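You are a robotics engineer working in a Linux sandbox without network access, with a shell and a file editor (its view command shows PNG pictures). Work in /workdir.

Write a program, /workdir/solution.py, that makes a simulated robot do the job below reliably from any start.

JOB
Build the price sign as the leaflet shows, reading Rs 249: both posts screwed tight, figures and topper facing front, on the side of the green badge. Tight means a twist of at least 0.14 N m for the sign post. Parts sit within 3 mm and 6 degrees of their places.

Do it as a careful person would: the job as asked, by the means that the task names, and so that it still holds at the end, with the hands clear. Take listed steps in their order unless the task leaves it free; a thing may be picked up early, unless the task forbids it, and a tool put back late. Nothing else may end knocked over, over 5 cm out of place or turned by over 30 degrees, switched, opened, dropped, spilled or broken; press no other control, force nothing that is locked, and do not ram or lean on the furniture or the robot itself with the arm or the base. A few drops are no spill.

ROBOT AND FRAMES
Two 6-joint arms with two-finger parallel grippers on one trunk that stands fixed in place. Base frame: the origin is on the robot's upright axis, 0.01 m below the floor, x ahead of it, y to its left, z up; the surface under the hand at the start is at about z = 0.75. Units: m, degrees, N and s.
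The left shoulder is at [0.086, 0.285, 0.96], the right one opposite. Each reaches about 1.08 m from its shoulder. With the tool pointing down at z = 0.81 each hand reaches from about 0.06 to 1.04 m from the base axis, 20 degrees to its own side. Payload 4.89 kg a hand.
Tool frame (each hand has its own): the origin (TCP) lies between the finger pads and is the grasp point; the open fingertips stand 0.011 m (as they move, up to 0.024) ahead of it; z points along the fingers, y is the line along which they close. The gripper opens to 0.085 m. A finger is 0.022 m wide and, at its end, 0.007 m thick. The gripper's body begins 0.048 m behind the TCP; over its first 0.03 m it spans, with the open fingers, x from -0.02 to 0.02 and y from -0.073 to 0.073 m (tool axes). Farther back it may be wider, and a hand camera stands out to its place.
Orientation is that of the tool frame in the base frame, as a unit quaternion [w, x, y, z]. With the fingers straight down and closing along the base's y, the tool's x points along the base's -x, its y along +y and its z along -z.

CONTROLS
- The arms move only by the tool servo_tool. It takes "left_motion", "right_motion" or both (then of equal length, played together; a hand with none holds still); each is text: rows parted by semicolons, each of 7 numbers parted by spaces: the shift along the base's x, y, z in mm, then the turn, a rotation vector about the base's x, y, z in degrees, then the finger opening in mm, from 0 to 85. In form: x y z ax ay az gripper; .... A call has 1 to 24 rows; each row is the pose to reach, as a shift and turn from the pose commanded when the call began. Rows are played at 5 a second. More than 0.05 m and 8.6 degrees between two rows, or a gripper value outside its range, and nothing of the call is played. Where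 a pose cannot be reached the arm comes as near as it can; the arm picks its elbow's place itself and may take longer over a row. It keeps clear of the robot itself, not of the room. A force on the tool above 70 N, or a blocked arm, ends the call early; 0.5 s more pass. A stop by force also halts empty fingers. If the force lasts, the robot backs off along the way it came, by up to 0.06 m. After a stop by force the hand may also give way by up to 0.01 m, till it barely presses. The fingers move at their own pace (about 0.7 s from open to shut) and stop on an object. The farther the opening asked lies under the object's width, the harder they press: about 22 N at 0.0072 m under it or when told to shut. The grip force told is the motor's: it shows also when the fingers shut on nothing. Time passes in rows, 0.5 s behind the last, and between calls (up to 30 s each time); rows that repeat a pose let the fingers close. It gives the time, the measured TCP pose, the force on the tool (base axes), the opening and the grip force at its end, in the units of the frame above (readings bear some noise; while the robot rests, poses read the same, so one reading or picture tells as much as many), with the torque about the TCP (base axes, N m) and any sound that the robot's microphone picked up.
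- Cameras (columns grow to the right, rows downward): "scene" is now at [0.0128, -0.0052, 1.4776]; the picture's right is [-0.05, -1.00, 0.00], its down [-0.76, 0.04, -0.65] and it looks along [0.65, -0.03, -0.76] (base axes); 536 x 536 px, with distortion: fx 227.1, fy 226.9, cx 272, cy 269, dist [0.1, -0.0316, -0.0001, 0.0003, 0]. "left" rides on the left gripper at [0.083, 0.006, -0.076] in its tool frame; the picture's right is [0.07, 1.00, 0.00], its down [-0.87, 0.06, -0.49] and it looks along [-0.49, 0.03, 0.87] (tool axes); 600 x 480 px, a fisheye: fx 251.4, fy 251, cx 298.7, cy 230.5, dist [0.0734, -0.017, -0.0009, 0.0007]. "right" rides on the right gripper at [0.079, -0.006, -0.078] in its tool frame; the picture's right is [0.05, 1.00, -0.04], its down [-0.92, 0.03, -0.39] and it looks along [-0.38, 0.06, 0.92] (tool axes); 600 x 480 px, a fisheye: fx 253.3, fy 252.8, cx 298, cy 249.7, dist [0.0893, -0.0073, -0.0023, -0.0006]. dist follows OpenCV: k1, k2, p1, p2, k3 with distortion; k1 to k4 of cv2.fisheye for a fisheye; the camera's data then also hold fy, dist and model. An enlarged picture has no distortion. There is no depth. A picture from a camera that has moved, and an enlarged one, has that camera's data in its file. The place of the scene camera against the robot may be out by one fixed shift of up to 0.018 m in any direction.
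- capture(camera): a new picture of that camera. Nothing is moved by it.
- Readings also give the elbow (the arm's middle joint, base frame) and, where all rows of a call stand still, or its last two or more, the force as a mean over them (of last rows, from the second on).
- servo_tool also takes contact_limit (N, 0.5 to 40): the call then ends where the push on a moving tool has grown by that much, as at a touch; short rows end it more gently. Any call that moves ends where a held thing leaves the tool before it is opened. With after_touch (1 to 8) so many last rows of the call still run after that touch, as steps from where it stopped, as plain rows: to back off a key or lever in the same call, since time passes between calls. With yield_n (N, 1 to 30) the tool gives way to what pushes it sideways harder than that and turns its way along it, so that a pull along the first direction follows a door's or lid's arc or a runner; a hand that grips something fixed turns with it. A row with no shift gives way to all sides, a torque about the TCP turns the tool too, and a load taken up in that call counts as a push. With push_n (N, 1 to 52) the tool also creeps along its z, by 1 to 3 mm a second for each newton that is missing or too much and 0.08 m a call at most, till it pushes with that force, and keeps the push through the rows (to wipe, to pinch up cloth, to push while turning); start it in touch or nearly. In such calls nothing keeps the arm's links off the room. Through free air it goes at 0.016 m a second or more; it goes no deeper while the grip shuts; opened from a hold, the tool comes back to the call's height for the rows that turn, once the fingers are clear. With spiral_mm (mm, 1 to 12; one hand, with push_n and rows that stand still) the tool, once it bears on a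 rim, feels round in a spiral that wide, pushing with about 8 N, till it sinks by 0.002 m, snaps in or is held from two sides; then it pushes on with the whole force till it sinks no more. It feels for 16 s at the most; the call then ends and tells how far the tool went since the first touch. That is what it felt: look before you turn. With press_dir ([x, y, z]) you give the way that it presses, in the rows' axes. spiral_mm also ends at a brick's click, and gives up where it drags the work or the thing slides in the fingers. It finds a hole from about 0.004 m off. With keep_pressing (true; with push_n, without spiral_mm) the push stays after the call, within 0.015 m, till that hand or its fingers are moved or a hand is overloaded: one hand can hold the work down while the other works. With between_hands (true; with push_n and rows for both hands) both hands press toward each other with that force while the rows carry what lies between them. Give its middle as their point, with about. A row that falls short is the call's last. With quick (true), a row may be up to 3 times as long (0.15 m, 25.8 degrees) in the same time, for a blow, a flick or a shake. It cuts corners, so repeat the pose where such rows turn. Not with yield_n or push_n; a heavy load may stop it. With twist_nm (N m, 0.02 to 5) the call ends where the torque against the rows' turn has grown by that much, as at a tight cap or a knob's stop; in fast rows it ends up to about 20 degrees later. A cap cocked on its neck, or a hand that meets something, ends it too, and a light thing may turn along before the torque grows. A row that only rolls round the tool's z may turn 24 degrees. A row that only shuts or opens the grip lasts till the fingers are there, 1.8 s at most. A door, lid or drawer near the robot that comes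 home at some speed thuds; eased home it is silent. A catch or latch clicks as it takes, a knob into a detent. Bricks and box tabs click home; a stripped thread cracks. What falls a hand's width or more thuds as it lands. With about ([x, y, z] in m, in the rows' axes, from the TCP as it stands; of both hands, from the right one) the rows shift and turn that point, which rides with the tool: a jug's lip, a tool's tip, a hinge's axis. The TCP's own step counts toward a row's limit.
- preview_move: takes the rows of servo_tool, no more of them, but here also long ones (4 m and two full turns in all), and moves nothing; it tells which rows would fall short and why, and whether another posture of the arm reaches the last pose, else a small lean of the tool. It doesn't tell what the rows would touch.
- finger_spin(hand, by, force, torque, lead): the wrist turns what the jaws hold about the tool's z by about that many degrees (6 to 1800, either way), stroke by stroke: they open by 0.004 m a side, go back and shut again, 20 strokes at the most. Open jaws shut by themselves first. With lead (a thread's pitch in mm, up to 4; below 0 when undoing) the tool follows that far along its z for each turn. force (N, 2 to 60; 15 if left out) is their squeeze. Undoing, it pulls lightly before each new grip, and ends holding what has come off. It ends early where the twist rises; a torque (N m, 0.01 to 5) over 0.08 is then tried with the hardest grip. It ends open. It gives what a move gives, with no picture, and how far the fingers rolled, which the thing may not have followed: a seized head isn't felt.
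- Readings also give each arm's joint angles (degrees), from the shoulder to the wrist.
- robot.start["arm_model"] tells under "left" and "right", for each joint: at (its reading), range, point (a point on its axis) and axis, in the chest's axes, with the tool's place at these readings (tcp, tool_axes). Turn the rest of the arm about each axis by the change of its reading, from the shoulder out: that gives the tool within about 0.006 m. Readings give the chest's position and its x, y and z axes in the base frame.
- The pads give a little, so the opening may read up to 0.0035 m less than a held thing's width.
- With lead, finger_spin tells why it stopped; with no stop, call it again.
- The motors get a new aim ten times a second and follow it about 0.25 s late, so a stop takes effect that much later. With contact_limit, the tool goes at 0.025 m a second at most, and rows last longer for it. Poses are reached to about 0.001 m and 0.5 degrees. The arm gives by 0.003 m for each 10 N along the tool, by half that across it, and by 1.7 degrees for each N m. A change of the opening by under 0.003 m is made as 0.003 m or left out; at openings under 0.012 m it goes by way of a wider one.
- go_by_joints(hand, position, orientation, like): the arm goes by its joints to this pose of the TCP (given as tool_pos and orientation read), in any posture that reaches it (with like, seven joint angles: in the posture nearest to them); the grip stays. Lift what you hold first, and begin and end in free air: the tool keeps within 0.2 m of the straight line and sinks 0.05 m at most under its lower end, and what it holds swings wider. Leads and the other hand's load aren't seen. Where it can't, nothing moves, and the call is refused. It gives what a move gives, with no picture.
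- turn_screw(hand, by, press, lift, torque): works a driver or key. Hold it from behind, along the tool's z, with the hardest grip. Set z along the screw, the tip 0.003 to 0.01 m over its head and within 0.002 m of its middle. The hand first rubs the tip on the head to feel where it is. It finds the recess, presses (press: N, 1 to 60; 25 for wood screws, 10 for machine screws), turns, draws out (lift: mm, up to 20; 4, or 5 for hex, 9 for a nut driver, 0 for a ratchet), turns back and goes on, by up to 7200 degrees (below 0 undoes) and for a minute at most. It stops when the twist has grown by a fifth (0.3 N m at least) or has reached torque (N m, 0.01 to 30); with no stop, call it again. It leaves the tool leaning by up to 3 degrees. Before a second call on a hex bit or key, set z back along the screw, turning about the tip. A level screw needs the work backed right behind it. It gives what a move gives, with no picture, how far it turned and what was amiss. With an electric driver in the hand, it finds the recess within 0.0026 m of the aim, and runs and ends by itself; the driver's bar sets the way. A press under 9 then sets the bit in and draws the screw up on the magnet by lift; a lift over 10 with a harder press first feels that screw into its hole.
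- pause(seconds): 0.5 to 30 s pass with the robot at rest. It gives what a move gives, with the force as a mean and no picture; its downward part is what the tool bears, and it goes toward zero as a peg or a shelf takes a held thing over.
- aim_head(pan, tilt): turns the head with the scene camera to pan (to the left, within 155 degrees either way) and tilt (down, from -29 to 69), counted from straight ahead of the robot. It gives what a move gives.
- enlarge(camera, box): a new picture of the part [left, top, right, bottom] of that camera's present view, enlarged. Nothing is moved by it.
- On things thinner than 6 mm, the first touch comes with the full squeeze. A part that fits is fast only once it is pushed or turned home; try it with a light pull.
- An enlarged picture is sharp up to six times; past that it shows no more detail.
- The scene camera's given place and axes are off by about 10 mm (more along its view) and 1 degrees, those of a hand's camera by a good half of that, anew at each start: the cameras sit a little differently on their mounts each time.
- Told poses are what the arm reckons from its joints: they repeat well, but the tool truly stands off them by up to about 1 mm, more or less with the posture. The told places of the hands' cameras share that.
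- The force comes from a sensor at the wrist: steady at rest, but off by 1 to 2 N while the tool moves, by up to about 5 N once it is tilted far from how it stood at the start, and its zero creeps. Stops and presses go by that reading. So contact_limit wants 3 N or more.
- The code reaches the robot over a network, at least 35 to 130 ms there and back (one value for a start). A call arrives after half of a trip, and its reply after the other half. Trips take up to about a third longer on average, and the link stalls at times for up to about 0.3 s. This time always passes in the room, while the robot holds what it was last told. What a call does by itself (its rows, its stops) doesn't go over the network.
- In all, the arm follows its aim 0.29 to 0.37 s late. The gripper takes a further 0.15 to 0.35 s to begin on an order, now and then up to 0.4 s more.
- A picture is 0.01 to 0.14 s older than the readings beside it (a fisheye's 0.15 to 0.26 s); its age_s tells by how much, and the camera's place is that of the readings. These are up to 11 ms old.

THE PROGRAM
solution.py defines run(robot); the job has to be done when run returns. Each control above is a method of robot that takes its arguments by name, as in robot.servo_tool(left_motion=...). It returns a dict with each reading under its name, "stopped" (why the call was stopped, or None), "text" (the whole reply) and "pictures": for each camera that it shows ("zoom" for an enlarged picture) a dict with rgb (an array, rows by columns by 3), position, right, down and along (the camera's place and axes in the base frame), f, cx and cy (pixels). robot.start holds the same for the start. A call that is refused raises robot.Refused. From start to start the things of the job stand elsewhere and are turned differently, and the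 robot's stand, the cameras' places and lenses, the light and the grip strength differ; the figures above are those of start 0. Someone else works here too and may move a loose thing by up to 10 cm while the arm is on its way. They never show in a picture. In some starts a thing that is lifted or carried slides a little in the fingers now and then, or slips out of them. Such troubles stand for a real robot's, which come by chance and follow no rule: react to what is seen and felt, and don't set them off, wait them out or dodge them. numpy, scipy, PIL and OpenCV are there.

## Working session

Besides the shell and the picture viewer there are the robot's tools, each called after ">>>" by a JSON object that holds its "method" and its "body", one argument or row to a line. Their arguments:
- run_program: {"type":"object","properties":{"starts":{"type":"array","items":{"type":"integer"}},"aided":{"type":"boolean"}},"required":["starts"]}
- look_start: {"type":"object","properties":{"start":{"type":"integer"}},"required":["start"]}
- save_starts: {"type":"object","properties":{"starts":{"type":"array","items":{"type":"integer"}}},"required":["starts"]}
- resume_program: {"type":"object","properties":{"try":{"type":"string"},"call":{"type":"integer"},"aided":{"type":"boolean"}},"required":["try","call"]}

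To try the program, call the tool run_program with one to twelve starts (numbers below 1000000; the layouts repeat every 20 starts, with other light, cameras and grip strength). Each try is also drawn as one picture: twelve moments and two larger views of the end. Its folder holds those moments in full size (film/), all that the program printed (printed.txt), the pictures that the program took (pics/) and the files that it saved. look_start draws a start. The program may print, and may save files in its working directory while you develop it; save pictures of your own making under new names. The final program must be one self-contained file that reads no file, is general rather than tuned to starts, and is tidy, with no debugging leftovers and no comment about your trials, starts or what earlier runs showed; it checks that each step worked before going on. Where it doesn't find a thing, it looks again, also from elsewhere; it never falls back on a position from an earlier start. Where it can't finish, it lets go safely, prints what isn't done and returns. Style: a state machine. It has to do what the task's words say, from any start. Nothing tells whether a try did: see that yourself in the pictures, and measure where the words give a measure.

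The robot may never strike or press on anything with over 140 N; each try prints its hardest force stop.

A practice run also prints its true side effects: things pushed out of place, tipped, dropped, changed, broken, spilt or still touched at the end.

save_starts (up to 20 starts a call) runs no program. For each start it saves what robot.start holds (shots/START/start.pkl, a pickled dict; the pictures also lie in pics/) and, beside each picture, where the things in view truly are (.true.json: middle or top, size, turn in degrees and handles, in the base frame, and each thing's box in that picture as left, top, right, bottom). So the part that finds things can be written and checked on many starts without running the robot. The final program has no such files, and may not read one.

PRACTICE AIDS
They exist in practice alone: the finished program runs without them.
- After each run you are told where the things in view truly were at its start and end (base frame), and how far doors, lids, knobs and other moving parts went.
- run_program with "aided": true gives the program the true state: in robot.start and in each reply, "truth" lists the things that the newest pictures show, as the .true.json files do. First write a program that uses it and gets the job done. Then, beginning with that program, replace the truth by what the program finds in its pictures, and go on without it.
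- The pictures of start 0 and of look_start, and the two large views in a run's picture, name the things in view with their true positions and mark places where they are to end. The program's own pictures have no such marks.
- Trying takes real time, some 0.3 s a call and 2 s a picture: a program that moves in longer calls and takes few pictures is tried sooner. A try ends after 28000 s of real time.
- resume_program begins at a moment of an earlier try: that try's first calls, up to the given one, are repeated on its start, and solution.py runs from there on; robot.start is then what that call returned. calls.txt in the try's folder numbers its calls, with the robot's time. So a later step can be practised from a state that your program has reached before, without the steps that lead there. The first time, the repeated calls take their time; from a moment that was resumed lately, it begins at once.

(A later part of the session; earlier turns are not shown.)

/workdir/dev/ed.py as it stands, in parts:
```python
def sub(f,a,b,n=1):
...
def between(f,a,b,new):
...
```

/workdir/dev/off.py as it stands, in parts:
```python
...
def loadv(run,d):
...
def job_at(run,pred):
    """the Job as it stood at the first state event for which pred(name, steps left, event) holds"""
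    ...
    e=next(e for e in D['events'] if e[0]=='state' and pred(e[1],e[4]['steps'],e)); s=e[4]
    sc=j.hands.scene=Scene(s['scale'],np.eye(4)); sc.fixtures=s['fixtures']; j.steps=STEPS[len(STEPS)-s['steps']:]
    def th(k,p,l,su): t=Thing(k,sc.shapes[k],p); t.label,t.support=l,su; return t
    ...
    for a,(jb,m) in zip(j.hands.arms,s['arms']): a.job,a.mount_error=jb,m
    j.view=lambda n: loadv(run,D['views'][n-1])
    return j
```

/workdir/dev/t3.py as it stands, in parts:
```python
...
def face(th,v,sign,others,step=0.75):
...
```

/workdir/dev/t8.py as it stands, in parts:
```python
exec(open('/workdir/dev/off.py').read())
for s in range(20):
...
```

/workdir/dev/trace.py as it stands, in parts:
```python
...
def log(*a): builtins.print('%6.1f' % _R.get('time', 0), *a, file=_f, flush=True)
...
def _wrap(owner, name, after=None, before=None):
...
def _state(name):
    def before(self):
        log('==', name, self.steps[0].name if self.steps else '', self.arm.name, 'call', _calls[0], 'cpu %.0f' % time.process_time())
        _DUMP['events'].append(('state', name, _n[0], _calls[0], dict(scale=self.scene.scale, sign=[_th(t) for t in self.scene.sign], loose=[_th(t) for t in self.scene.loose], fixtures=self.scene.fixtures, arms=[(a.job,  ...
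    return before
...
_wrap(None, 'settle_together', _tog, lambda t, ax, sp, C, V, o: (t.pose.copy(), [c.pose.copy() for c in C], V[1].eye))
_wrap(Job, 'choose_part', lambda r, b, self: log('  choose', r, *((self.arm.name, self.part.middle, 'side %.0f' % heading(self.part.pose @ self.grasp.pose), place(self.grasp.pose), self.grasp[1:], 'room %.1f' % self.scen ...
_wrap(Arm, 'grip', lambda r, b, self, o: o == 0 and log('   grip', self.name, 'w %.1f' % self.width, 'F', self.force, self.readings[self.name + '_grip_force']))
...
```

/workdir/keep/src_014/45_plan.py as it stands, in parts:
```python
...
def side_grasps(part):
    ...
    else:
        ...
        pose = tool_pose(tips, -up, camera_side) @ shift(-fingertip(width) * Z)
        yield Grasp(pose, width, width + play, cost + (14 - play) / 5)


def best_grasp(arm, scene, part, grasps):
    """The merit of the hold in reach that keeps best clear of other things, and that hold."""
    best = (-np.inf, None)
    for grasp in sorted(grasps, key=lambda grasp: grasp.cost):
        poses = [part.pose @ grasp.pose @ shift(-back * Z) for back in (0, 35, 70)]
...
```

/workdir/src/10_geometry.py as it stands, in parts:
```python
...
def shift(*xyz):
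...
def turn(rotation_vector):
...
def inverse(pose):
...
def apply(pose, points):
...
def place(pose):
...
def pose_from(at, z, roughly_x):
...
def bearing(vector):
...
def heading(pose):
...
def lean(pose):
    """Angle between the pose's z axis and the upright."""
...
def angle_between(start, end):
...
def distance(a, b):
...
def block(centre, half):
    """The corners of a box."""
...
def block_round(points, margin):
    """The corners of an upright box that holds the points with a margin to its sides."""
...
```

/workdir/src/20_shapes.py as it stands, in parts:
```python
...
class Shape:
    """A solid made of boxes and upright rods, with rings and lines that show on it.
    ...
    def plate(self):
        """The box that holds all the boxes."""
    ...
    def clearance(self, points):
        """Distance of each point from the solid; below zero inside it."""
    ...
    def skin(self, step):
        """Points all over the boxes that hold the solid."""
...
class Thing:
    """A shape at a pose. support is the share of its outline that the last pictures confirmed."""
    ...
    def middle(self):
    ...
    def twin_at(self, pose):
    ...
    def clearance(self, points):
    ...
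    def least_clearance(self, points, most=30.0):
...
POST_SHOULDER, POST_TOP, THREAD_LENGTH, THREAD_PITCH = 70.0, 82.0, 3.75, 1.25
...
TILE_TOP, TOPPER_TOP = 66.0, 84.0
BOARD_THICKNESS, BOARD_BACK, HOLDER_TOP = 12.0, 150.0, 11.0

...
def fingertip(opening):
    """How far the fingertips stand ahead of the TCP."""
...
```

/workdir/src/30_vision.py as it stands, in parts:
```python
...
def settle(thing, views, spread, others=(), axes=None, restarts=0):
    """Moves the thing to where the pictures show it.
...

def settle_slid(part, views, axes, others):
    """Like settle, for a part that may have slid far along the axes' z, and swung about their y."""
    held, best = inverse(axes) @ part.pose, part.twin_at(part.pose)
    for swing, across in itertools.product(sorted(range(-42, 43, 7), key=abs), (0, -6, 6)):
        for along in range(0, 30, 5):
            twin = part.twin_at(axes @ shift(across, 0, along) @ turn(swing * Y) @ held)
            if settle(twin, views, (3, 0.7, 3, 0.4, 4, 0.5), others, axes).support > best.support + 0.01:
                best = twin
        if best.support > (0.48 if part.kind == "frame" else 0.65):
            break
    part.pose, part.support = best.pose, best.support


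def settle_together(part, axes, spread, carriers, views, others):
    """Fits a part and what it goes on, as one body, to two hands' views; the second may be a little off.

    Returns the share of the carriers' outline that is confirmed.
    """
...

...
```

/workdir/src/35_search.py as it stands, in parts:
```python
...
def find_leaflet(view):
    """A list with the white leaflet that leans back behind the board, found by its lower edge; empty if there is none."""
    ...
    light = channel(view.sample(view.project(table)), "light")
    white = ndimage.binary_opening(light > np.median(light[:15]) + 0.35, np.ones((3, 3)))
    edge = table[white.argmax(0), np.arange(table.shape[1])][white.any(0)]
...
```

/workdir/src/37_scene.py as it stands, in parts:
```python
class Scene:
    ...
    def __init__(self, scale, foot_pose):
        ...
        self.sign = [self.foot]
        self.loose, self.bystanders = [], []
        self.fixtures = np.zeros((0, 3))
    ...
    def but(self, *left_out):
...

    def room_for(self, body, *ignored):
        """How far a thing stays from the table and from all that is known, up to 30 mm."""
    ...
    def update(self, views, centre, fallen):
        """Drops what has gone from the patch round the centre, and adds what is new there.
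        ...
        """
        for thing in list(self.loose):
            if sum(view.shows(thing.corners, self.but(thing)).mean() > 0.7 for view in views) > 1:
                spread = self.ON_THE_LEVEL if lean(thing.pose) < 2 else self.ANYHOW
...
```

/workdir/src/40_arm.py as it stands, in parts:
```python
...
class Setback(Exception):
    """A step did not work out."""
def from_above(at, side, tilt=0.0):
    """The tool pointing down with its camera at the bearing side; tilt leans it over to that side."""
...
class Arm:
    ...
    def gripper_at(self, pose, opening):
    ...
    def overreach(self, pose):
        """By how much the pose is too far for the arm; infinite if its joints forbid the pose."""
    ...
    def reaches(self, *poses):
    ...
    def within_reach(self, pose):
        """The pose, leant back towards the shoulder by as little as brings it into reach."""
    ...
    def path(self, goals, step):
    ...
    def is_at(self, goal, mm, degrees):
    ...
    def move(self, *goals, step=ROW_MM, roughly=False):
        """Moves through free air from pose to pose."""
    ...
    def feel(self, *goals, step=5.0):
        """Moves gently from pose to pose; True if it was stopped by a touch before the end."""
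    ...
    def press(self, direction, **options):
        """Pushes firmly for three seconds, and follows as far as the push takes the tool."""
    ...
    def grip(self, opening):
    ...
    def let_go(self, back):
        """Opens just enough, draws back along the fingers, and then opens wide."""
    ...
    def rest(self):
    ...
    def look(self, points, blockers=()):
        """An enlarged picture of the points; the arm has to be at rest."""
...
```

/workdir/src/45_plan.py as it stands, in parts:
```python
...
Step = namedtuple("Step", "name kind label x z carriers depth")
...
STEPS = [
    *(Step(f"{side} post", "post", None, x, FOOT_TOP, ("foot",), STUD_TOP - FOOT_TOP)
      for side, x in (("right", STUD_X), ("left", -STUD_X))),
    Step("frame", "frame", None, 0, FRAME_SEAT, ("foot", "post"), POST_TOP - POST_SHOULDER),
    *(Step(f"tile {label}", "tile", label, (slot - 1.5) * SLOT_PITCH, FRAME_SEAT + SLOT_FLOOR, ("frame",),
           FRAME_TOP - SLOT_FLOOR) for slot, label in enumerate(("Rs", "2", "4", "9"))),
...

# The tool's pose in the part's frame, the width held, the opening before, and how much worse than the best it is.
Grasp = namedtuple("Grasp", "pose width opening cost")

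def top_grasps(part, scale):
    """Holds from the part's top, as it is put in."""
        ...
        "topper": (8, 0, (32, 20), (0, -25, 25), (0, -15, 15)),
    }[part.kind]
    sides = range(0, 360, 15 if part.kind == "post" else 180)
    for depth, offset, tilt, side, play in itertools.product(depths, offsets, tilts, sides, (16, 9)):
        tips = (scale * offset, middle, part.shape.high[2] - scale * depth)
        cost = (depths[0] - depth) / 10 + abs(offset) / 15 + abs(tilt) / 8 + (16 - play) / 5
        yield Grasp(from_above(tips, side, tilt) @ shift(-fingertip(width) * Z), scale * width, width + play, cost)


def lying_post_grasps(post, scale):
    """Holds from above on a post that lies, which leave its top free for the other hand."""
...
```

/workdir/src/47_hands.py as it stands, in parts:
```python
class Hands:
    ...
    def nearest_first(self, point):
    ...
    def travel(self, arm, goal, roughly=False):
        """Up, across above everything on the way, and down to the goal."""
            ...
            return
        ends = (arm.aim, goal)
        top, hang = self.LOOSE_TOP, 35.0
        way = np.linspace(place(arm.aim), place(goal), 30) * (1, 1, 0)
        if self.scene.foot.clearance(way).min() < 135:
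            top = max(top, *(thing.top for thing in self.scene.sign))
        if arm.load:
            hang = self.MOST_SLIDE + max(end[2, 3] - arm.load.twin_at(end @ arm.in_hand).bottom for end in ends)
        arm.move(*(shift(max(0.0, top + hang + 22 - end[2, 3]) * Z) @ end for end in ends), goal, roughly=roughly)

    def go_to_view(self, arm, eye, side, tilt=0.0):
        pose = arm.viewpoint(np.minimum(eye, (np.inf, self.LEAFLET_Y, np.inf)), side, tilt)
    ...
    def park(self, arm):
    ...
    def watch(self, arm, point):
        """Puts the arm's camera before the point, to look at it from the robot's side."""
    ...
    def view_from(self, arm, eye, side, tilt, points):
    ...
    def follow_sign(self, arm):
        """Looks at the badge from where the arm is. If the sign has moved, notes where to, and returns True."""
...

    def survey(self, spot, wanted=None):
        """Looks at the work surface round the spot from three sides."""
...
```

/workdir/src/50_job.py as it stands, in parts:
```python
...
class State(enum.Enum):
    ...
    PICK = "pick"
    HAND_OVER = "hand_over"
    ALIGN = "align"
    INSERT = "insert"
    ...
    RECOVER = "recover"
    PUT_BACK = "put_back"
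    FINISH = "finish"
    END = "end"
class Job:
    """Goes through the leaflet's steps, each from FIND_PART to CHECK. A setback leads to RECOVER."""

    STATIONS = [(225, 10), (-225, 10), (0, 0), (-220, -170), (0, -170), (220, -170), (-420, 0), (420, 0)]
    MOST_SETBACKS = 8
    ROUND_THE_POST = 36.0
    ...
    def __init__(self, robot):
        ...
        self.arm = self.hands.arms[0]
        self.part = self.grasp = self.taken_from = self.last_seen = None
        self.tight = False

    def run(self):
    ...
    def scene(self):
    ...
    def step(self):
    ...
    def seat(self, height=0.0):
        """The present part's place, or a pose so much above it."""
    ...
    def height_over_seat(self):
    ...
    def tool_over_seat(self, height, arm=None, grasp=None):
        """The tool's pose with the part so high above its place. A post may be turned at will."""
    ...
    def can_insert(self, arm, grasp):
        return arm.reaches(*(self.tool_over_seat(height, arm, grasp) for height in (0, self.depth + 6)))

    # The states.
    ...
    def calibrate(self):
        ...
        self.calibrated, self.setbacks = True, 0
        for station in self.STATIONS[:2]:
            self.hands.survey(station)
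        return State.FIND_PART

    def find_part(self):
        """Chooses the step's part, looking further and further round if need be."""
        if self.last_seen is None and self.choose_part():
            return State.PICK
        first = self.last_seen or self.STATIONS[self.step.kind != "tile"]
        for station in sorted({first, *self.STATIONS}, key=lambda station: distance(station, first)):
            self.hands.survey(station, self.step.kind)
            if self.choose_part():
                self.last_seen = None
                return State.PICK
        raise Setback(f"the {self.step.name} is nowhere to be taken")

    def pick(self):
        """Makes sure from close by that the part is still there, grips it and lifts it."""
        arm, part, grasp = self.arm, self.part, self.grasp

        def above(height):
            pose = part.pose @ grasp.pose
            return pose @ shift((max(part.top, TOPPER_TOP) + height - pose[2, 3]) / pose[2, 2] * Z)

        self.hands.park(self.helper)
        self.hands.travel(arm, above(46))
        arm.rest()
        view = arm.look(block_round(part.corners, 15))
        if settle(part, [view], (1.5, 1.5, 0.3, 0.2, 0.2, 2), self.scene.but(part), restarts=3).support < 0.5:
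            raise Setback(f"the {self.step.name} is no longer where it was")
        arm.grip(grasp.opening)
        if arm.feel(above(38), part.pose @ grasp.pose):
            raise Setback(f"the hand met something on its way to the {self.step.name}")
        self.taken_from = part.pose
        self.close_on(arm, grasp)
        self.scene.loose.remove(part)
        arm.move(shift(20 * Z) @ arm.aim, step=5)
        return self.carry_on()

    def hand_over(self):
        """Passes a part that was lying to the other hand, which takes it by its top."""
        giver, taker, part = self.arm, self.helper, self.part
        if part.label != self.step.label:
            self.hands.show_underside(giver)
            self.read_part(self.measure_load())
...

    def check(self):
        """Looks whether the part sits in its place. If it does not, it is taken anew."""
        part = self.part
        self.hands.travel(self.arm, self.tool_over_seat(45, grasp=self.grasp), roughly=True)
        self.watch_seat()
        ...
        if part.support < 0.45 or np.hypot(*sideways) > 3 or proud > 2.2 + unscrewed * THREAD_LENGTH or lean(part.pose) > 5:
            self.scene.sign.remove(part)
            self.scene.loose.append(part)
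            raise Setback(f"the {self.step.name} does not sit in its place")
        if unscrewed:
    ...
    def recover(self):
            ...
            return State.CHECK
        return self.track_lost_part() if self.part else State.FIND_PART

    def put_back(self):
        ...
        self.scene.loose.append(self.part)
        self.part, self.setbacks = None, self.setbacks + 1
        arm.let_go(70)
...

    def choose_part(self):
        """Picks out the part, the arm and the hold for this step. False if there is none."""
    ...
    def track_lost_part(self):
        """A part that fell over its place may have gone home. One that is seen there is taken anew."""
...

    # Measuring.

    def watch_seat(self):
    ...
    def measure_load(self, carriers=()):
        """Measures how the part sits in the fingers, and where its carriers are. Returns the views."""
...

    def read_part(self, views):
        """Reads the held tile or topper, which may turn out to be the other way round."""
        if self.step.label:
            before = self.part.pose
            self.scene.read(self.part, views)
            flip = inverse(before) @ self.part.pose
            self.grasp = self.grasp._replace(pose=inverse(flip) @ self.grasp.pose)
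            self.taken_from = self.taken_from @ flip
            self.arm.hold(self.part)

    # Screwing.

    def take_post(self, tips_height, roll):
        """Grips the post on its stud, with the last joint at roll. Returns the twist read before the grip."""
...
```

View /workdir/view/fit.png

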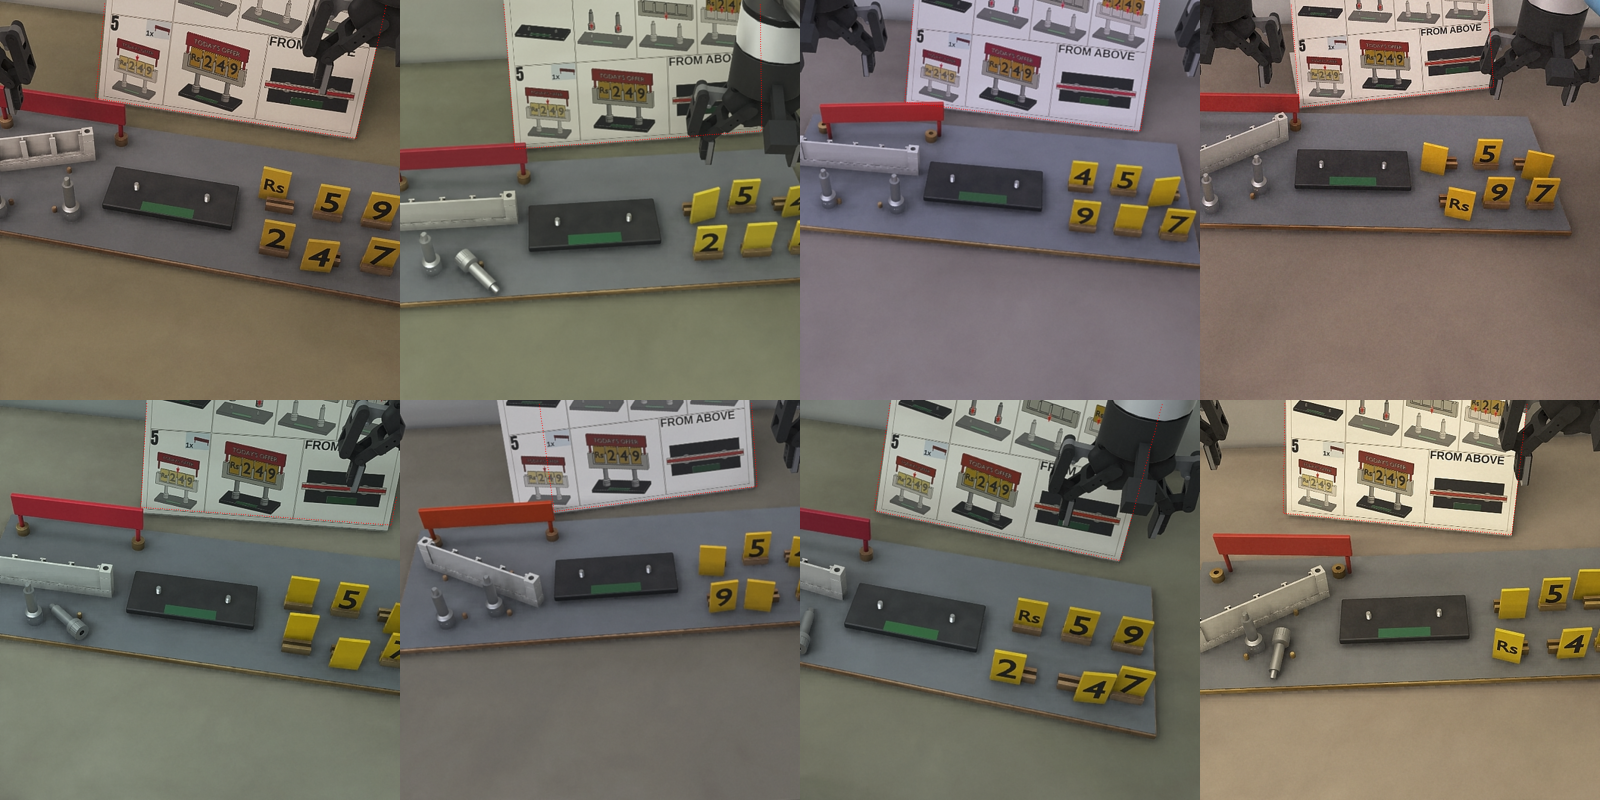

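```bash
cd /workdir && cat > /tmp/e1.py <<'EOF'
exec(open('/workdir/dev/ed.py').read())
sub('src/35_search.py','light > np.median(light[:15]) + 0.35','light > np.percentile(light, (30, 97)).mean()')
# ---- slide search
between('src/30_vision.py','def settle_slid','def settle_together','''def settle_slid(part, views, axes, others):
    """Like settle, for a part that may have slid far along the axes' z, and swung about their y."""
    held, best = inverse(axes) @ part.pose, part.twin_at(part.pose)
    swings = range(-42, 43, 3 if part.shape.high[0] > 50 else 7)
    for swing, across in itertools.product(sorted(swings, key=abs), (0, -6, 6)):
        for along in range(0, 41, 4):
            twin = part.twin_at(axes @ shift(across, 0, along) @ turn(swing * Y) @ held)
            if settle(twin, views, (3, 0.7, 3, 0.4, 4, 0.5), others, axes).support > best.support + 0.01:
                best = twin
        if best.support > (0.48 if part.kind == "frame" else 0.65):
            break
    tipped = settle(part.twin_at(best.pose), views, (2, 1, 2, 3, 2, 1), others, axes, restarts=10)
    best = tipped if tipped.support > best.support + 0.07 else best
    part.pose, part.support = best.pose, best.support


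''')
# ---- plan
between('src/45_plan.py',"# The tool's pose in the part's frame",'def top_grasps','''# The tool's pose in the part's frame, the width held, the opening before, how much worse than the best
# the hold is, and whether the part can be put in with it.
Grasp = namedtuple("Grasp", "pose width opening cost final", defaults=[False])
PITCHES = (0, -20, 20, -40, 40)


''')
sub('src/45_plan.py','''        yield Grasp(from_above(tips, side, tilt) @ shift(-fingertip(width) * Z), scale * width, width + play, cost)
''','''        pose = from_above(tips, side, tilt) @ shift(-fingertip(width) * Z)
        yield Grasp(pose, scale * width, width + play, cost, final=True)
''')
between('src/45_plan.py','def lying_post_grasps',None,'''def post_grasps(scale):
    """Holds on a post from its side, by its base or its shaft."""
    spots = ((10, 25.8, 0), (16, 25.8, 1.5), (3, 25.8, 2), (37, 16, 2), (60, 16, 3))
    for (z, width, cost), sink, spin, camera_side, pitch, play in itertools.product(
            spots, (7, 3.5), range(0, 360, 15), (-1, 1), PITCHES, (14, 8)):
        pose = turn(spin * Z) @ pose_from(scale * z * Z, Y, camera_side * Z) @ turn(pitch * Y)
        yield Grasp(pose @ shift((sink - fingertip(width)) * Z), scale * width, scale * width + play,
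                    cost + (7 - sink) / 2 + (1 + camera_side) / 2 + abs(pitch) / 20 + (14 - play) / 5)


def plate_grasps(shape):
    """Holds on a plate, or on one of its legs, by two opposite sides and coming in over a third."""
    axes = np.eye(3)
    for body, (closing, entering, along) in itertools.product([shape.plate, *shape.hulls[len(shape.boxes):]],
                                                              itertools.permutations(range(3))):
        width, deep, long = np.ptp(body, axis=1)[[closing, entering, along]]
        if width > 70:
            continue
        depths = {min(20, deep + 5), min(16, deep - 1.2), min(11, deep - 1.2)}
        offsets = 0.205 * long * np.arange(-2, 3) if long > 25 else (0,)
        for way, camera_side, offset, depth, pitch, play in itertools.product(
                (-1, 1), (-1, 1), offsets, depths, PITCHES, (14, 8)):
            inward, corner = way * axes[entering], FINGER_WIDTH / 2 * abs(np.sin(np.radians(pitch)))
            tips = body.mean(1) + offset * axes[along] + (depth - corner - deep / 2) * inward
            pose = pose_from(tips, inward, camera_side * axes[along]) @ turn(pitch * Y) @ shift(-fingertip(width) * Z)
            cost = distance(tips, shape.plate.mean(1)) / 30 + 1 - depth / max(depths) + abs(pitch) / 15
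            yield Grasp(pose, width, width + play, cost + (14 - play) / 5)


def all_grasps(part, scale):
    others = post_grasps(scale) if part.kind == "post" else plate_grasps(part.shape)
    return sorted([*top_grasps(part, scale), *others], key=lambda grasp: grasp.cost)


def standoff(part, pose, height=46.0):
    """The tool's pose drawn back along the fingers, till it is well above the loose parts."""
    return pose @ shift((max(part.top, TOPPER_TOP) + height - pose[2, 3]) / pose[2, 2] * Z)


def room_to_take(arm, scene, part, grasp):
    """How far the hand stays from other things on its way to the hold; nothing if it meets the part."""
    pose = part.pose @ grasp.pose
    if arm.gripper_at(pose, grasp.opening).least_clearance(apply(part.pose, part.shape.skin(4.0))) < -2:
        return 0.0
    room, start = np.inf, standoff(part, pose)
    for share, opening in ((0, grasp.opening), (1, 85), *((share, grasp.opening) for share in (0.2, 0.45, 0.7))):
        if room > 0.5:
            gripper = arm.gripper_at(arm.within_reach(pose + share * (start - pose)), opening)
            room = min(room, scene.room_for(gripper, part))
    return room


def fit_together(giver, given, taker, taken):
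    """Whether both hands have room on a part at once, at an angle at which they can meet."""
    if not -0.4 < given.pose[:3, 2] @ taken.pose[:3, 2] < 0.7:
        return False
    in_the_way = apply(given.pose, giver.gripper_at(given.pose, given.width + 12).shape.skin(4.0))
    return taker.gripper_at(taken.pose, taken.opening + 6).least_clearance(in_the_way, 4.0) > 3


def way_out(arm, scene):
    """Poses that lift the held part: straight up, or out from under what hangs over it."""
    def tightness(way):
        rows = arm.path([*way, shift(140 * Z) @ way[-1]], 20)
        bodies = [body for row in rows for body in (arm.load.twin_at(row @ arm.in_hand), arm.gripper_at(row, arm.width))]
        return sum(max(0.0, 4 - scene.room_for(body)) for body in bodies) + len(rows) / 2

    straight = [shift(19 * Z) @ arm.aim]
    if tightness(straight) < 8:
        return straight
    return min([straight] + [[shift(rise * Z) @ arm.aim, shift(apply(turn(side * Z), (reach, 0, rise))) @ arm.aim]
                             for rise, reach, side in itertools.product((19, 3), (25, 55, 95), range(0, 360, 45))],
               key=tightness)


''')
sub('src/20_shapes.py','''BOARD_THICKNESS, BOARD_BACK''','''FINGER_WIDTH = 22.0
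BOARD_THICKNESS, BOARD_BACK''')
# ---- hands
between('src/47_hands.py','        ends = (arm.aim, goal)','    def go_to_view','''        ends = (arm.aim, goal)
        way = [arm.aim, *arm.path([goal], 20)]
        top, hang = self.LOOSE_TOP, 35.0
        if self.scene.foot.clearance([place(pose) * (1, 1, 0) for pose in way]).min() < (200 if arm.load else 135):
            top, hang = max(top, *(thing.top for thing in self.scene.sign)), 75.0
        if arm.load:
            hang = self.MOST_SLIDE + max(pose[2, 3] - arm.load.twin_at(pose @ arm.in_hand).bottom for pose in way)
        arm.move(*(shift(max(0.0, top + hang + 22 - end[2, 3]) * Z) @ end for end in ends), goal, roughly=roughly)

''')
between('src/47_hands.py','    def survey(',None,'''    def find_leaflet(self):
        arm = self.arms[-1]
        self.park(self.other(arm))
        behind = block((0, BOARD_BACK + 80, 0), (400, 90, 0))
        self.scene.bystanders = find_leaflet(self.view_from(arm, (0, 20, 380), -90, 0, behind))

    def survey(self, spot, fallen=False, closely=False):
        """Looks down at the work surface round the spot from three sides; closely, also aslant from four."""
        centre = np.array([*spot[:2], 30.0])
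        arm, patch = self.nearest_first(centre)[0], block(centre, (145, 145, 0))
        over_the_sign = self.scene.foot.clearance([centre])[0] < 100
        height = max(255, over_the_sign * (150 + max(thing.top for thing in self.scene.sign)))
        stands = [(90 - 75 * arm.side, 90, height, 0), (-90, 90, height, 0), (90 + 75 * arm.side, 90, height, 0)]
        stands += [(90 + swing * arm.side, 190, height - 50, 20) for swing in (45, 140, 220, 315) if closely]
        self.park(self.other(arm))
        views = [self.view_from(arm, centre + apply(turn(side * Z), (away, 0, up)), side, tilt, patch)
                 for side, away, up, tilt in stands]
        self.scene.update(views, centre, fallen)

    def read(self, thing):
        """Looks at the printed side of a tile or topper that stands on an edge, until it can be read."""
        arm = self.nearest_first(thing.middle)[0]
        for swing in (0, 30, -30, 180, 0):
            if thing.label or abs(thing.pose[2, 1]) > 0.4:
                return
            self.park(self.other(arm))
            side = bearing(-thing.pose[:3, 1]) + swing
            unread = [other for other in self.scene.unread() if distance(other.middle, thing.middle) < 130]
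            eye = thing.middle + apply(turn(side * Z), (105, 0, 167))
            view = self.view_from(arm, eye, side, 0, np.vstack([other.corners for other in unread]))
            for other in unread:
                self.scene.read(other, [view])

    def show_load(self, arm):
        """Turns the held part's front, unless it faces the palm, towards the other hand's camera."""
        spot = place(self.scene.foot.pose) + (0, -170, 220)
        front = -arm.in_hand[:3, 1]
        outward = inverse(pose_from(0 * Z, front if front[2] > -0.3 else -front, X + Y + Z))
        poses = [(pose_from(spot, apply(turn(side * Z) @ turn(dip * Y), X), Z) @ turn(spin * Z) @ outward, side)
                 for side in (90 + 70 * arm.side, 90 + 100 * arm.side)
                 for dip, spin in itertools.product((0, 20, 40), range(0, 360, 30))]
        poses = [(pose, side) for pose, side in poses if arm.reaches(pose)]
        if not poses:
            raise Setback(f"the {arm.name} hand cannot show what it holds")
        pose, side = min(poses, key=lambda shown: lean(shown[0]) + angle_between(arm.aim, shown[0]) / 50)
        self.travel(arm, pose)
        self.go_to_view(self.other(arm), spot + apply(turn(side * Z), (270, 0, 0)), side, 50)


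''')
# ---- job
F='src/50_job.py'
sub(F,'''    HAND_OVER = "hand_over"
''','''    READ = "read"
    HAND_OVER = "hand_over"
''')
sub(F,'''    PUT_BACK = "put_back"
''','''    TRACK_PART = "track_part"
    PUT_BACK = "put_back"
''')
between(F,'    STATIONS =','    MOST_SETBACKS','''    HOLDERS = [(225, 10), (-225, 10)]
    STATIONS = list(itertools.product((-450, -225, 0, 225, 450), (140, 10, -170, -340)))
''')
sub(F,'''self.taken_from = self.last_seen = None
''','''self.taken_from = None
        self.lost_at = {}
        self.missed_grips = []
''')
sub(F,'''        return arm.reaches(*(self.tool_over_seat(height, arm, grasp) for height in (0, self.depth + 6)))
''','''        return grasp.final and arm.reaches(*(self.tool_over_seat(height, arm, grasp) for height in (0, self.depth + 6)))

    def is_over_seat(self):
        *sideways, height = place(inverse(self.seat()) @ self.part.pose)
        return self.grasp.final and np.hypot(*sideways) < 15 and height > -5

    def is_in_seat(self):
        return self.is_over_seat() and self.height_over_seat() < self.depth - 4
''')
sub(F,'''        for station in self.STATIONS[:2]:
''','''        self.hands.find_leaflet()
        for station in self.HOLDERS:
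''')
between(F,'    def find_part(self):','    def check(self):','''    def find_part(self):
        """Chooses the step's part, looking further and further round if need be."""
        likely = self.lost_at.get(self.step.kind, self.HOLDERS[self.step.kind != "tile"])
        stations = sorted(self.STATIONS, key=lambda station: distance(station, likely))
        while not self.candidates():
            if not stations:
                self.setbacks += 3
                raise Setback(f"the {self.step.name} is nowhere to be seen")
            self.hands.survey(stations.pop(0), fallen=True, closely=self.setbacks > 3)
        parts = self.candidates()
        if not self.choose_among(parts):
            self.hands.survey(parts[0].middle, fallen=True, closely=True)
            if not self.choose_among(self.candidates()):
                return self.put_off_step()
        if not self.scene.knows_round(self.part.middle):
            self.hands.survey(self.part.middle, fallen=True)
            return State.FIND_PART
        return State.PICK

    def pick(self):
        """Makes sure from close by that the part is still there, grips it and lifts it."""
        arm, part, grasp = self.arm, self.part, self.grasp
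        self.hands.park(self.helper)
        self.hands.travel(arm, standoff(part, part.pose @ grasp.pose))
        arm.rest()
        view = arm.look(block_round(part.corners, 15))
        if settle(part, [view], (1.5, 1.5, 0.3, 0.2, 0.2, 2), self.scene.but(part), restarts=3).support < 0.5:
            raise Setback(f"the {self.step.name} is no longer where it was")
        goal = part.pose @ grasp.pose
        self.missed_grips.append(goal)
        arm.grip(grasp.opening)
        if arm.feel(standoff(part, goal, 38), goal):
            raise Setback(f"the hand met something on its way to the {self.step.name}")
        self.taken_from = part.pose
        self.close_on(arm, grasp)
        self.scene.loose.remove(part)
        if arm.feel(*way_out(arm, self.scene)):
            arm.let_go(70)
            raise Setback(f"the {self.step.name} is stuck")
        self.missed_grips = []
        return self.carry_on()

    def read(self):
        """Looks at the print of a part that lay on its face."""
        self.hands.show_load(self.arm)
        self.read_part(self.measure_load())
        if not self.part.label:
            raise Setback(f"the {self.part.kind} in the hand cannot be read")
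        self.hands.park(self.helper)
        return self.carry_on()

    def hand_over(self):
        """Passes the part to the other hand, on its way to a hold by its top."""
        giver, taker, part = self.arm, self.helper, self.part
        pose, grasp = self.plan_hand_over()
        self.hands.travel(giver, pose)
        self.hands.travel(taker, part.pose @ grasp.pose @ shift(-75 * Z))
        view = self.measure_load()[1]
        goal = shift(place(taker.pose @ taker.mount) - view.eye) @ part.pose @ grasp.pose
        if not taker.is_at(goal @ shift(-75 * Z), 15, 8):
            raise Setback(f"the {self.step.name} has slid in the fingers")
        taker.grip(grasp.opening + 6)
        if taker.feel(goal @ shift(-60 * Z), goal):
            raise Setback("the hands met something as they closed in")
        self.close_on(taker, grasp)
        self.taken_from = shift(part.twin_at(self.taken_from).middle * (1, 1, 0))
        giver.let_go(70)
        self.hands.park(giver)
        return self.carry_on()

    def align(self):
        """Brings the part just over its place, by what both hands see."""
        arm, near = self.arm, self.depth + 6
        if not self.is_over_seat():
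            self.hands.travel(arm, self.tool_over_seat(self.depth + 45), roughly=True)
        self.watch_seat()
        self.read_part(self.measure_load(self.carriers))
        if self.carry_on() is not State.ALIGN:
            raise Setback(f"the {self.part.kind} in the hand is not as it seemed")
        for _ in range(4):
            if self.is_in_seat() or arm.is_at(self.tool_over_seat(near), 3, 2):
                return State.INSERT
            height = self.height_over_seat()
            arm.feel(shift(max(0.0, near - height) * Z) @ arm.aim,
                     self.tool_over_seat(max(height, near + 3)), self.tool_over_seat(near))
            self.measure_load(self.carriers)
        raise Setback(f"the {self.step.name} does not line up with its place")

    def insert(self):
        """Lowers the part and presses it home; if it catches on the rim, feels round for the way in."""
        arm, down = self.arm, -self.seat()[:3, 2]
        home = THREAD_LENGTH if self.part.kind == "post" else 0.0
        entry = min(self.depth + 2, self.height_over_seat())
        arm.feel(self.tool_over_seat(entry), self.tool_over_seat(home - 2.5), step=2)
        if self.height_over_seat() > home + 1.5:
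            arm.press(down)
        if self.height_over_seat() > home + 1.5:
            self.measure_load(self.carriers)
        if home + 1.5 < self.height_over_seat() < self.depth + 2.5:
            arm.press(down, spiral_mm=2)
        if not self.is_in_seat():
            raise Setback(f"the {self.step.name} did not go in")
        self.scene.sign.append(self.part)
        arm.let_go(45)
        return State.CHECK

''')
sub(F,'''            self.scene.sign.remove(part)
            self.scene.loose.append(part)
''','''            self.scene.sign.remove(part)
            self.scene.loose += [part] * (part.support > 0.5)
''')
sub(F,'''        return self.track_lost_part() if self.part else State.FIND_PART
''','''        return State.TRACK_PART if self.part else State.FIND_PART

    def track_part(self):
        """Looks closely where the part was last known to be. One that fell over its place may have gone home."""
        part = self.part
        if self.carried and self.is_over_seat():
            self.scene.sign.append(part)
            return State.CHECK
        self.part, self.tight, self.carried = None, False, False
        self.lost_at[part.kind] = part.middle[:2]
        self.hands.park(self.arm)
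        self.hands.watch(self.helper, place(self.seat()))
        self.hands.follow_sign(self.helper)
        self.hands.survey(part.middle, fallen=True, closely=True)
        return State.FIND_PART
''')
sub(F,'        self.tight = False\n','        self.tight = self.carried = False\n')
sub(F,'''        part = self.part
        self.hands.travel(self.arm, self.tool_over_seat(45,''','''        part, self.carried = self.part, False
        self.hands.travel(self.arm, self.tool_over_seat(45,''')
sub(F,'self.part, self.setbacks = None, self.setbacks + 1','self.part, self.carried, self.setbacks = None, False, self.setbacks + 1')
between(F,'    def choose_part(self):','    # Measuring.','''    def candidates(self):
        """The loose parts that are the step's part, or else may be."""
        parts = [thing for thing in self.scene.loose if thing.kind == self.step.kind]
        for part in parts:
            if not any(other.label == self.step.label for other in parts):
                self.hands.read(part)
        return [part for part in parts if part.label == self.step.label] or [part for part in parts if not part.label]

    def choose_among(self, parts):
        """Picks out the part, the arm and the hold that keep best clear of other things. False if there is none."""
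        best = -np.inf
        for cost, part, arm, grasp in sorted(self.options(parts), key=lambda option: option[0]):
            if 7 - cost <= best:
                break
            room = room_to_take(arm, self.scene, part, grasp)
            merit = min(room, 5) + min(room, 20) / 10 - cost
            if room > 0.5 and merit > best:
                passes = self.hand_overs_needed(part, arm, grasp)
                if merit - 3 * max(0, passes - 1) > best:
                    best, self.arm, self.part, self.grasp = merit - 3 * max(0, passes - 1), arm, part, grasp
        return best > -np.inf

    def options(self, parts):
        """The holds from above that are in reach, each with its cost, its part and its arm."""
        for part in parts:
            beside_the_foot = self.scene.foot.clearance([part.middle * (1, 1, 0)])[0] > 1
            for grasp in all_grasps(part.kind, self.scene):
                pose = part.pose @ grasp.pose
                missed = sum(distance(place(pose), place(other)) < 15 and abs(pose[:3, 1] @ other[:3, 1]) > 0.9
                             for other in self.missed_grips)
                cost = grasp.cost + lean(pose) / 15 + 8 * (not grasp.final) + 10 * beside_the_foot + 3 * missed
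                for further, arm in enumerate(self.hands.nearest_first(part.middle)):
                    if lean(pose) < 56 and arm.overreach(pose) < 18 and grasp.final == self.can_insert(arm, grasp):
                        camera_inward = grasp.final and grasp.pose[0, 0] * arm.side < 0
                        yield cost + 3 * further + 0.5 * camera_inward + arm.overreach(pose) / 4, part, arm, grasp

    def hand_overs_needed(self, part, arm, grasp):
        """How often the part has to change hands before it can be put in; infinite if twice is not enough."""
        if self.can_insert(arm, grasp):
            return 0
        return next((1 if taken.final else 2 for taken in self.next_grasps(part, arm, grasp)), np.inf)

    def next_grasps(self, part, giver, given, directly=False):
        """The holds with which the other hand can take the part over: to put it in, or else to hand it back."""
        taker = self.hands.other(giver)
        grasps = sorted((grasp for grasp in all_grasps(part.kind, self.scene) if grasp.plain),
                        key=lambda grasp: grasp.cost + abs(grasp.pose[:3, 1] @ given.pose[:3, 1]))
        for taken in grasps:
            if self.can_insert(taker, taken) and fit_together(giver, given, taker, taken):
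                yield taken
        for taken in () if directly else grasps:
            if (not taken.final and fit_together(giver, given, taker, taken)
                    and any(self.next_grasps(part, taker, taken, directly=True))):
                yield taken

    def plan_hand_over(self):
        """A pose in which the hand offers the part to the other hand, both leaning alike, and that hand's hold."""
        giver, taker, part = self.arm, self.helper, self.part
        given = self.grasp._replace(pose=inverse(giver.in_hand))
        for grasp in self.next_grasps(part, giver, given):
            coming = (giver.in_hand @ grasp.pose)[:3, 2]
            offer = pose_from(0 * Z, -Z, -giver.side * X) @ inverse(pose_from(0 * Z, Z + coming, Z - coming))
            for height, ahead, swing in itertools.product((140, 200, 260), (170, 230, 110), (0, -20, 20, -40, 40)):
                pose = shift(place(self.scene.foot.pose) + (0, -ahead, height)) @ turn(swing * Z) @ offer
                offered = part.twin_at(pose @ giver.in_hand)
                hold = offered.pose @ grasp.pose
                bodies = (offered, giver.gripper_at(pose, 85), taker.gripper_at(hold, 85))
                if (giver.reaches(pose) and taker.reaches(hold, hold @ shift(-75 * Z))
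                        and min(map(self.scene.room_for, bodies)) > 25):
                    return pose, grasp
        raise Setback("the hands cannot meet")

    def put_off_step(self):
        """The tiles may go in in any order, so one that is hemmed in waits till the others are out of its way."""
        step, self.part = self.steps.pop(0), None
        self.steps.insert(sum(step.kind == other.kind == "tile" for other in self.steps), step)
        raise Setback(f"there is no room to grip the {step.name}")

    def close_on(self, arm, grasp):
        arm.grip(0)
        if not 0.55 * grasp.width < arm.width < grasp.width + 2:
            raise Setback(f"the fingers did not close on the {self.step.name}")
        self.arm, self.grasp, self.carried = arm, grasp, True
        self.part.pose = arm.pose @ inverse(grasp.pose)
        arm.hold(self.part)

    def carry_on(self):
        """The state that is due for the part in the hand."""
        if self.part.label != self.step.label:
            return State.PUT_BACK if self.part.label else State.READ
        return State.ALIGN if self.can_insert(self.arm, self.grasp) else State.HAND_OVER

''')
between(F,'    def read_part(self, views):','    # Screwing.','''    def read_part(self, views):
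        """Reads the held tile or topper, which may turn out to be the other way round, or another step's."""
        if self.step.label:
            before = self.part.pose
            self.scene.read(self.part, views)
            flip = inverse(before) @ self.part.pose
            self.grasp = self.grasp._replace(pose=inverse(flip) @ self.grasp.pose,
                                             final=self.grasp.final and flip[2, 2] > 0)
            self.taken_from = self.taken_from @ flip
            self.arm.hold(self.part)
            self.steps.sort(key=lambda step: step.label != self.part.label)

''')
# plain = good enough to take over with
sub('src/45_plan.py','''the hold is, and whether the part can be put in with it.
Grasp = namedtuple("Grasp", "pose width opening cost final", defaults=[False])''','''the hold is, whether it is square and roomy enough for taking over, and whether the part can be put in with it.
Grasp = namedtuple("Grasp", "pose width opening cost plain final")''')
sub('src/45_plan.py','width + play, cost, final=True)','width + play, cost, (tilt, play) == (0, 16), True)')
sub('src/45_plan.py','''abs(pitch) / 20 + (14 - play) / 5)''','''abs(pitch) / 20 + (14 - play) / 5,
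                    (sink, spin % 90, pitch, play) == (7, 0, 0, 14), False)''')
sub('src/45_plan.py','''cost + (14 - play) / 5)


def all_grasps(part, scale):
    others = post_grasps(scale) if part.kind == "post" else plate_grasps(part.shape)
    return sorted([*top_grasps(part, scale), *others], key=lambda grasp: grasp.cost)
''','''cost + (14 - play) / 5,
                        (depth, pitch, play) == (max(depths), 0, 14), False)


@functools.lru_cache
def all_grasps(kind, scene):
    others = post_grasps(scene.scale) if kind == "post" else plate_grasps(scene.shapes[kind])
    return [*top_grasps(kind, scene.shapes[kind], scene.scale), *others]
''')
sub('src/45_plan.py','def top_grasps(part, scale):','def top_grasps(kind, shape, scale):')
sub('src/45_plan.py','}[part.kind]','}[kind]')
sub('src/45_plan.py','15 if part.kind ==','15 if kind ==')
sub('src/45_plan.py','part.shape.high[2] - scale','shape.high[2] - scale')
sub('src/37_scene.py','''    def room_for(self''','''    def knows_round(self, point):
        return any(np.abs(point - centre)[:2].max() < 130 for centre in self.surveyed)

    def room_for(self''')
sub('src/37_scene.py','self.loose, self.bystanders = [], []','self.loose, self.bystanders, self.surveyed = [], [], []')
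sub('src/37_scene.py','''        for thing in list(self.loose):
''','''        self.surveyed.append(centre)
        for thing in list(self.loose):
''')
sub('dev/off.py','    j.view=lambda',"""    if 'by' in s: sc.bystanders=[Thing('leaflet',Shape(b,colour='light'),p) for b,p in s['by']]
    else: v=loadv(run,D['views'][0]); v.pose=inverse(j.hands.arms[0].job)@v.pose; sc.bystanders=find_leaflet(v)
    j.view=lambda""")
sub('dev/trace.py',"steps=len(self.steps))","steps=len(self.steps), order=[tuple(s) for s in self.steps], by=[(t.shape.boxes, t.pose) for t in self.scene.bystanders])")
sub('dev/trace.py',"_wrap(Job, 'choose_part', lambda r, b, self:","_wrap(None, 'find_leaflet', lambda r, b, v: log('  leaflet', v.number, [(place(t.pose), heading(t.pose), t.shape.boxes[0, 0]) for t in r]))\n_wrap(None, 'way_out', lambda r, b, a, s: len(r) > 1 and log('   way out', place(r[1]) - place(a.aim)))\n_wrap(Job, 'plan_hand_over', lambda r, b, s: log('   meet', place(r[0]), r[0][:3, 2], 'take', place(r[1].pose), r[1].pose[:3, 2], r[1][1:]))\n_wrap(Job, 'choose_among', lambda r, b, self, p:")
sub('dev/trace.py',"'side %.0f' % heading(self.part.pose @ self.grasp.pose),","'side %.0f lean %.0f' % (heading(self.part.pose @ self.grasp.pose), lean(self.part.pose @ self.grasp.pose)),")
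sub('dev/off.py',"j.steps=STEPS[len(STEPS)-s['steps']:]","j.steps=[Step(*x) for x in s['order']] if 'order' in s else STEPS[len(STEPS)-s['steps']:]")
EOF
python /tmp/e1.py && dev/build.sh dev/trace.py
export OMP_NUM_THREADS=1 OPENBLAS_NUM_THREADS=1; (timeout 560 python dev/t6.py 7 100,104,105,110,111,116 > /tmp/a3.txt 2>&1 & timeout 560 python dev/t6.py 7 112,114,115,117,118 > /tmp/a7.txt 2>&1; wait); cat /tmp/a3.txt /tmp/a7.txt | sed "s/'//g; s/gone \[\]//" | grep -E "MISS|d([4-9]|[0-9]{2,}) |s0.[56]|Error|frame|post"; cat /tmp/a3.txt /tmp/a7.txt | grep -c OK
```

```text
2016 solution.py
7 tile 4 OK [rupee=None s0.90 d1 l76/104, two=2 s0.93 d1 l65/65, four=4 s0.83 d1 l0/0, five=None s0.70 d17 l90/4] gone [tile] 24s
9 topper MISS [four=4 s0.72 d3 l90/90, two=2 s0.97 d1 l63/63, nine=9 s0.66 d1 l90/90, rupee=None s0.92 d1 l76/104]  35s
10 frame OK [topper=offer s0.78 d1 l106/105, frame=None s0.84 d1 l76/76] gone [topper] 31s
11 frame MISS []  39s
12 topper OK [topper=offer s0.92 d1 l0/0, frame=None s0.72 d1 l89/90]  32s
13 frame OK [frame=None s0.79 d1 l93/94]  29s
14 topper OK [topper=offer s0.90 d1 l80/80, frame=None s0.80 d1 l104/105]  38s
26 frame OK [frame=None s0.77 d2 l90/90]  13s
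27 topper OK [topper=offer s0.86 d1 l5/4, frame=None s0.77 d2 l90/90]  30s
16 tile 2 OK [rupee=Rs s0.69 d2 l91/90, two=None s0.65 d1 l100/100]  15s
19 topper OK [topper=offer s0.73 d0 l89/90, two=None s0.82 d1 l89/90, rupee=Rs s0.70 d0 l90/90, nine=None s0.69 d12 l0/0]  22s
20 right post OK [post=None s0.78 d0 l96/96]  7s
21 left post MISS []  13s
22 frame OK [frame=None s0.88 d1 l94/94, post=None s0.71 d1 l96/96]  28s
23 right post MISS []  14s
24 left post OK [post=None s0.70 d1 l96/96]  15s
25 frame OK [frame=None s0.84 d2 l89/90, post=None s0.75 d1 l96/96]  32s
37 topper OK [topper=offer s0.91 d1 l107/106, rupee=None s0.88 d1 l91/90, two=2 s0.90 d1 l85/85, two=None s0.55 d60 l2/85] gone [tile] 18s
34
```

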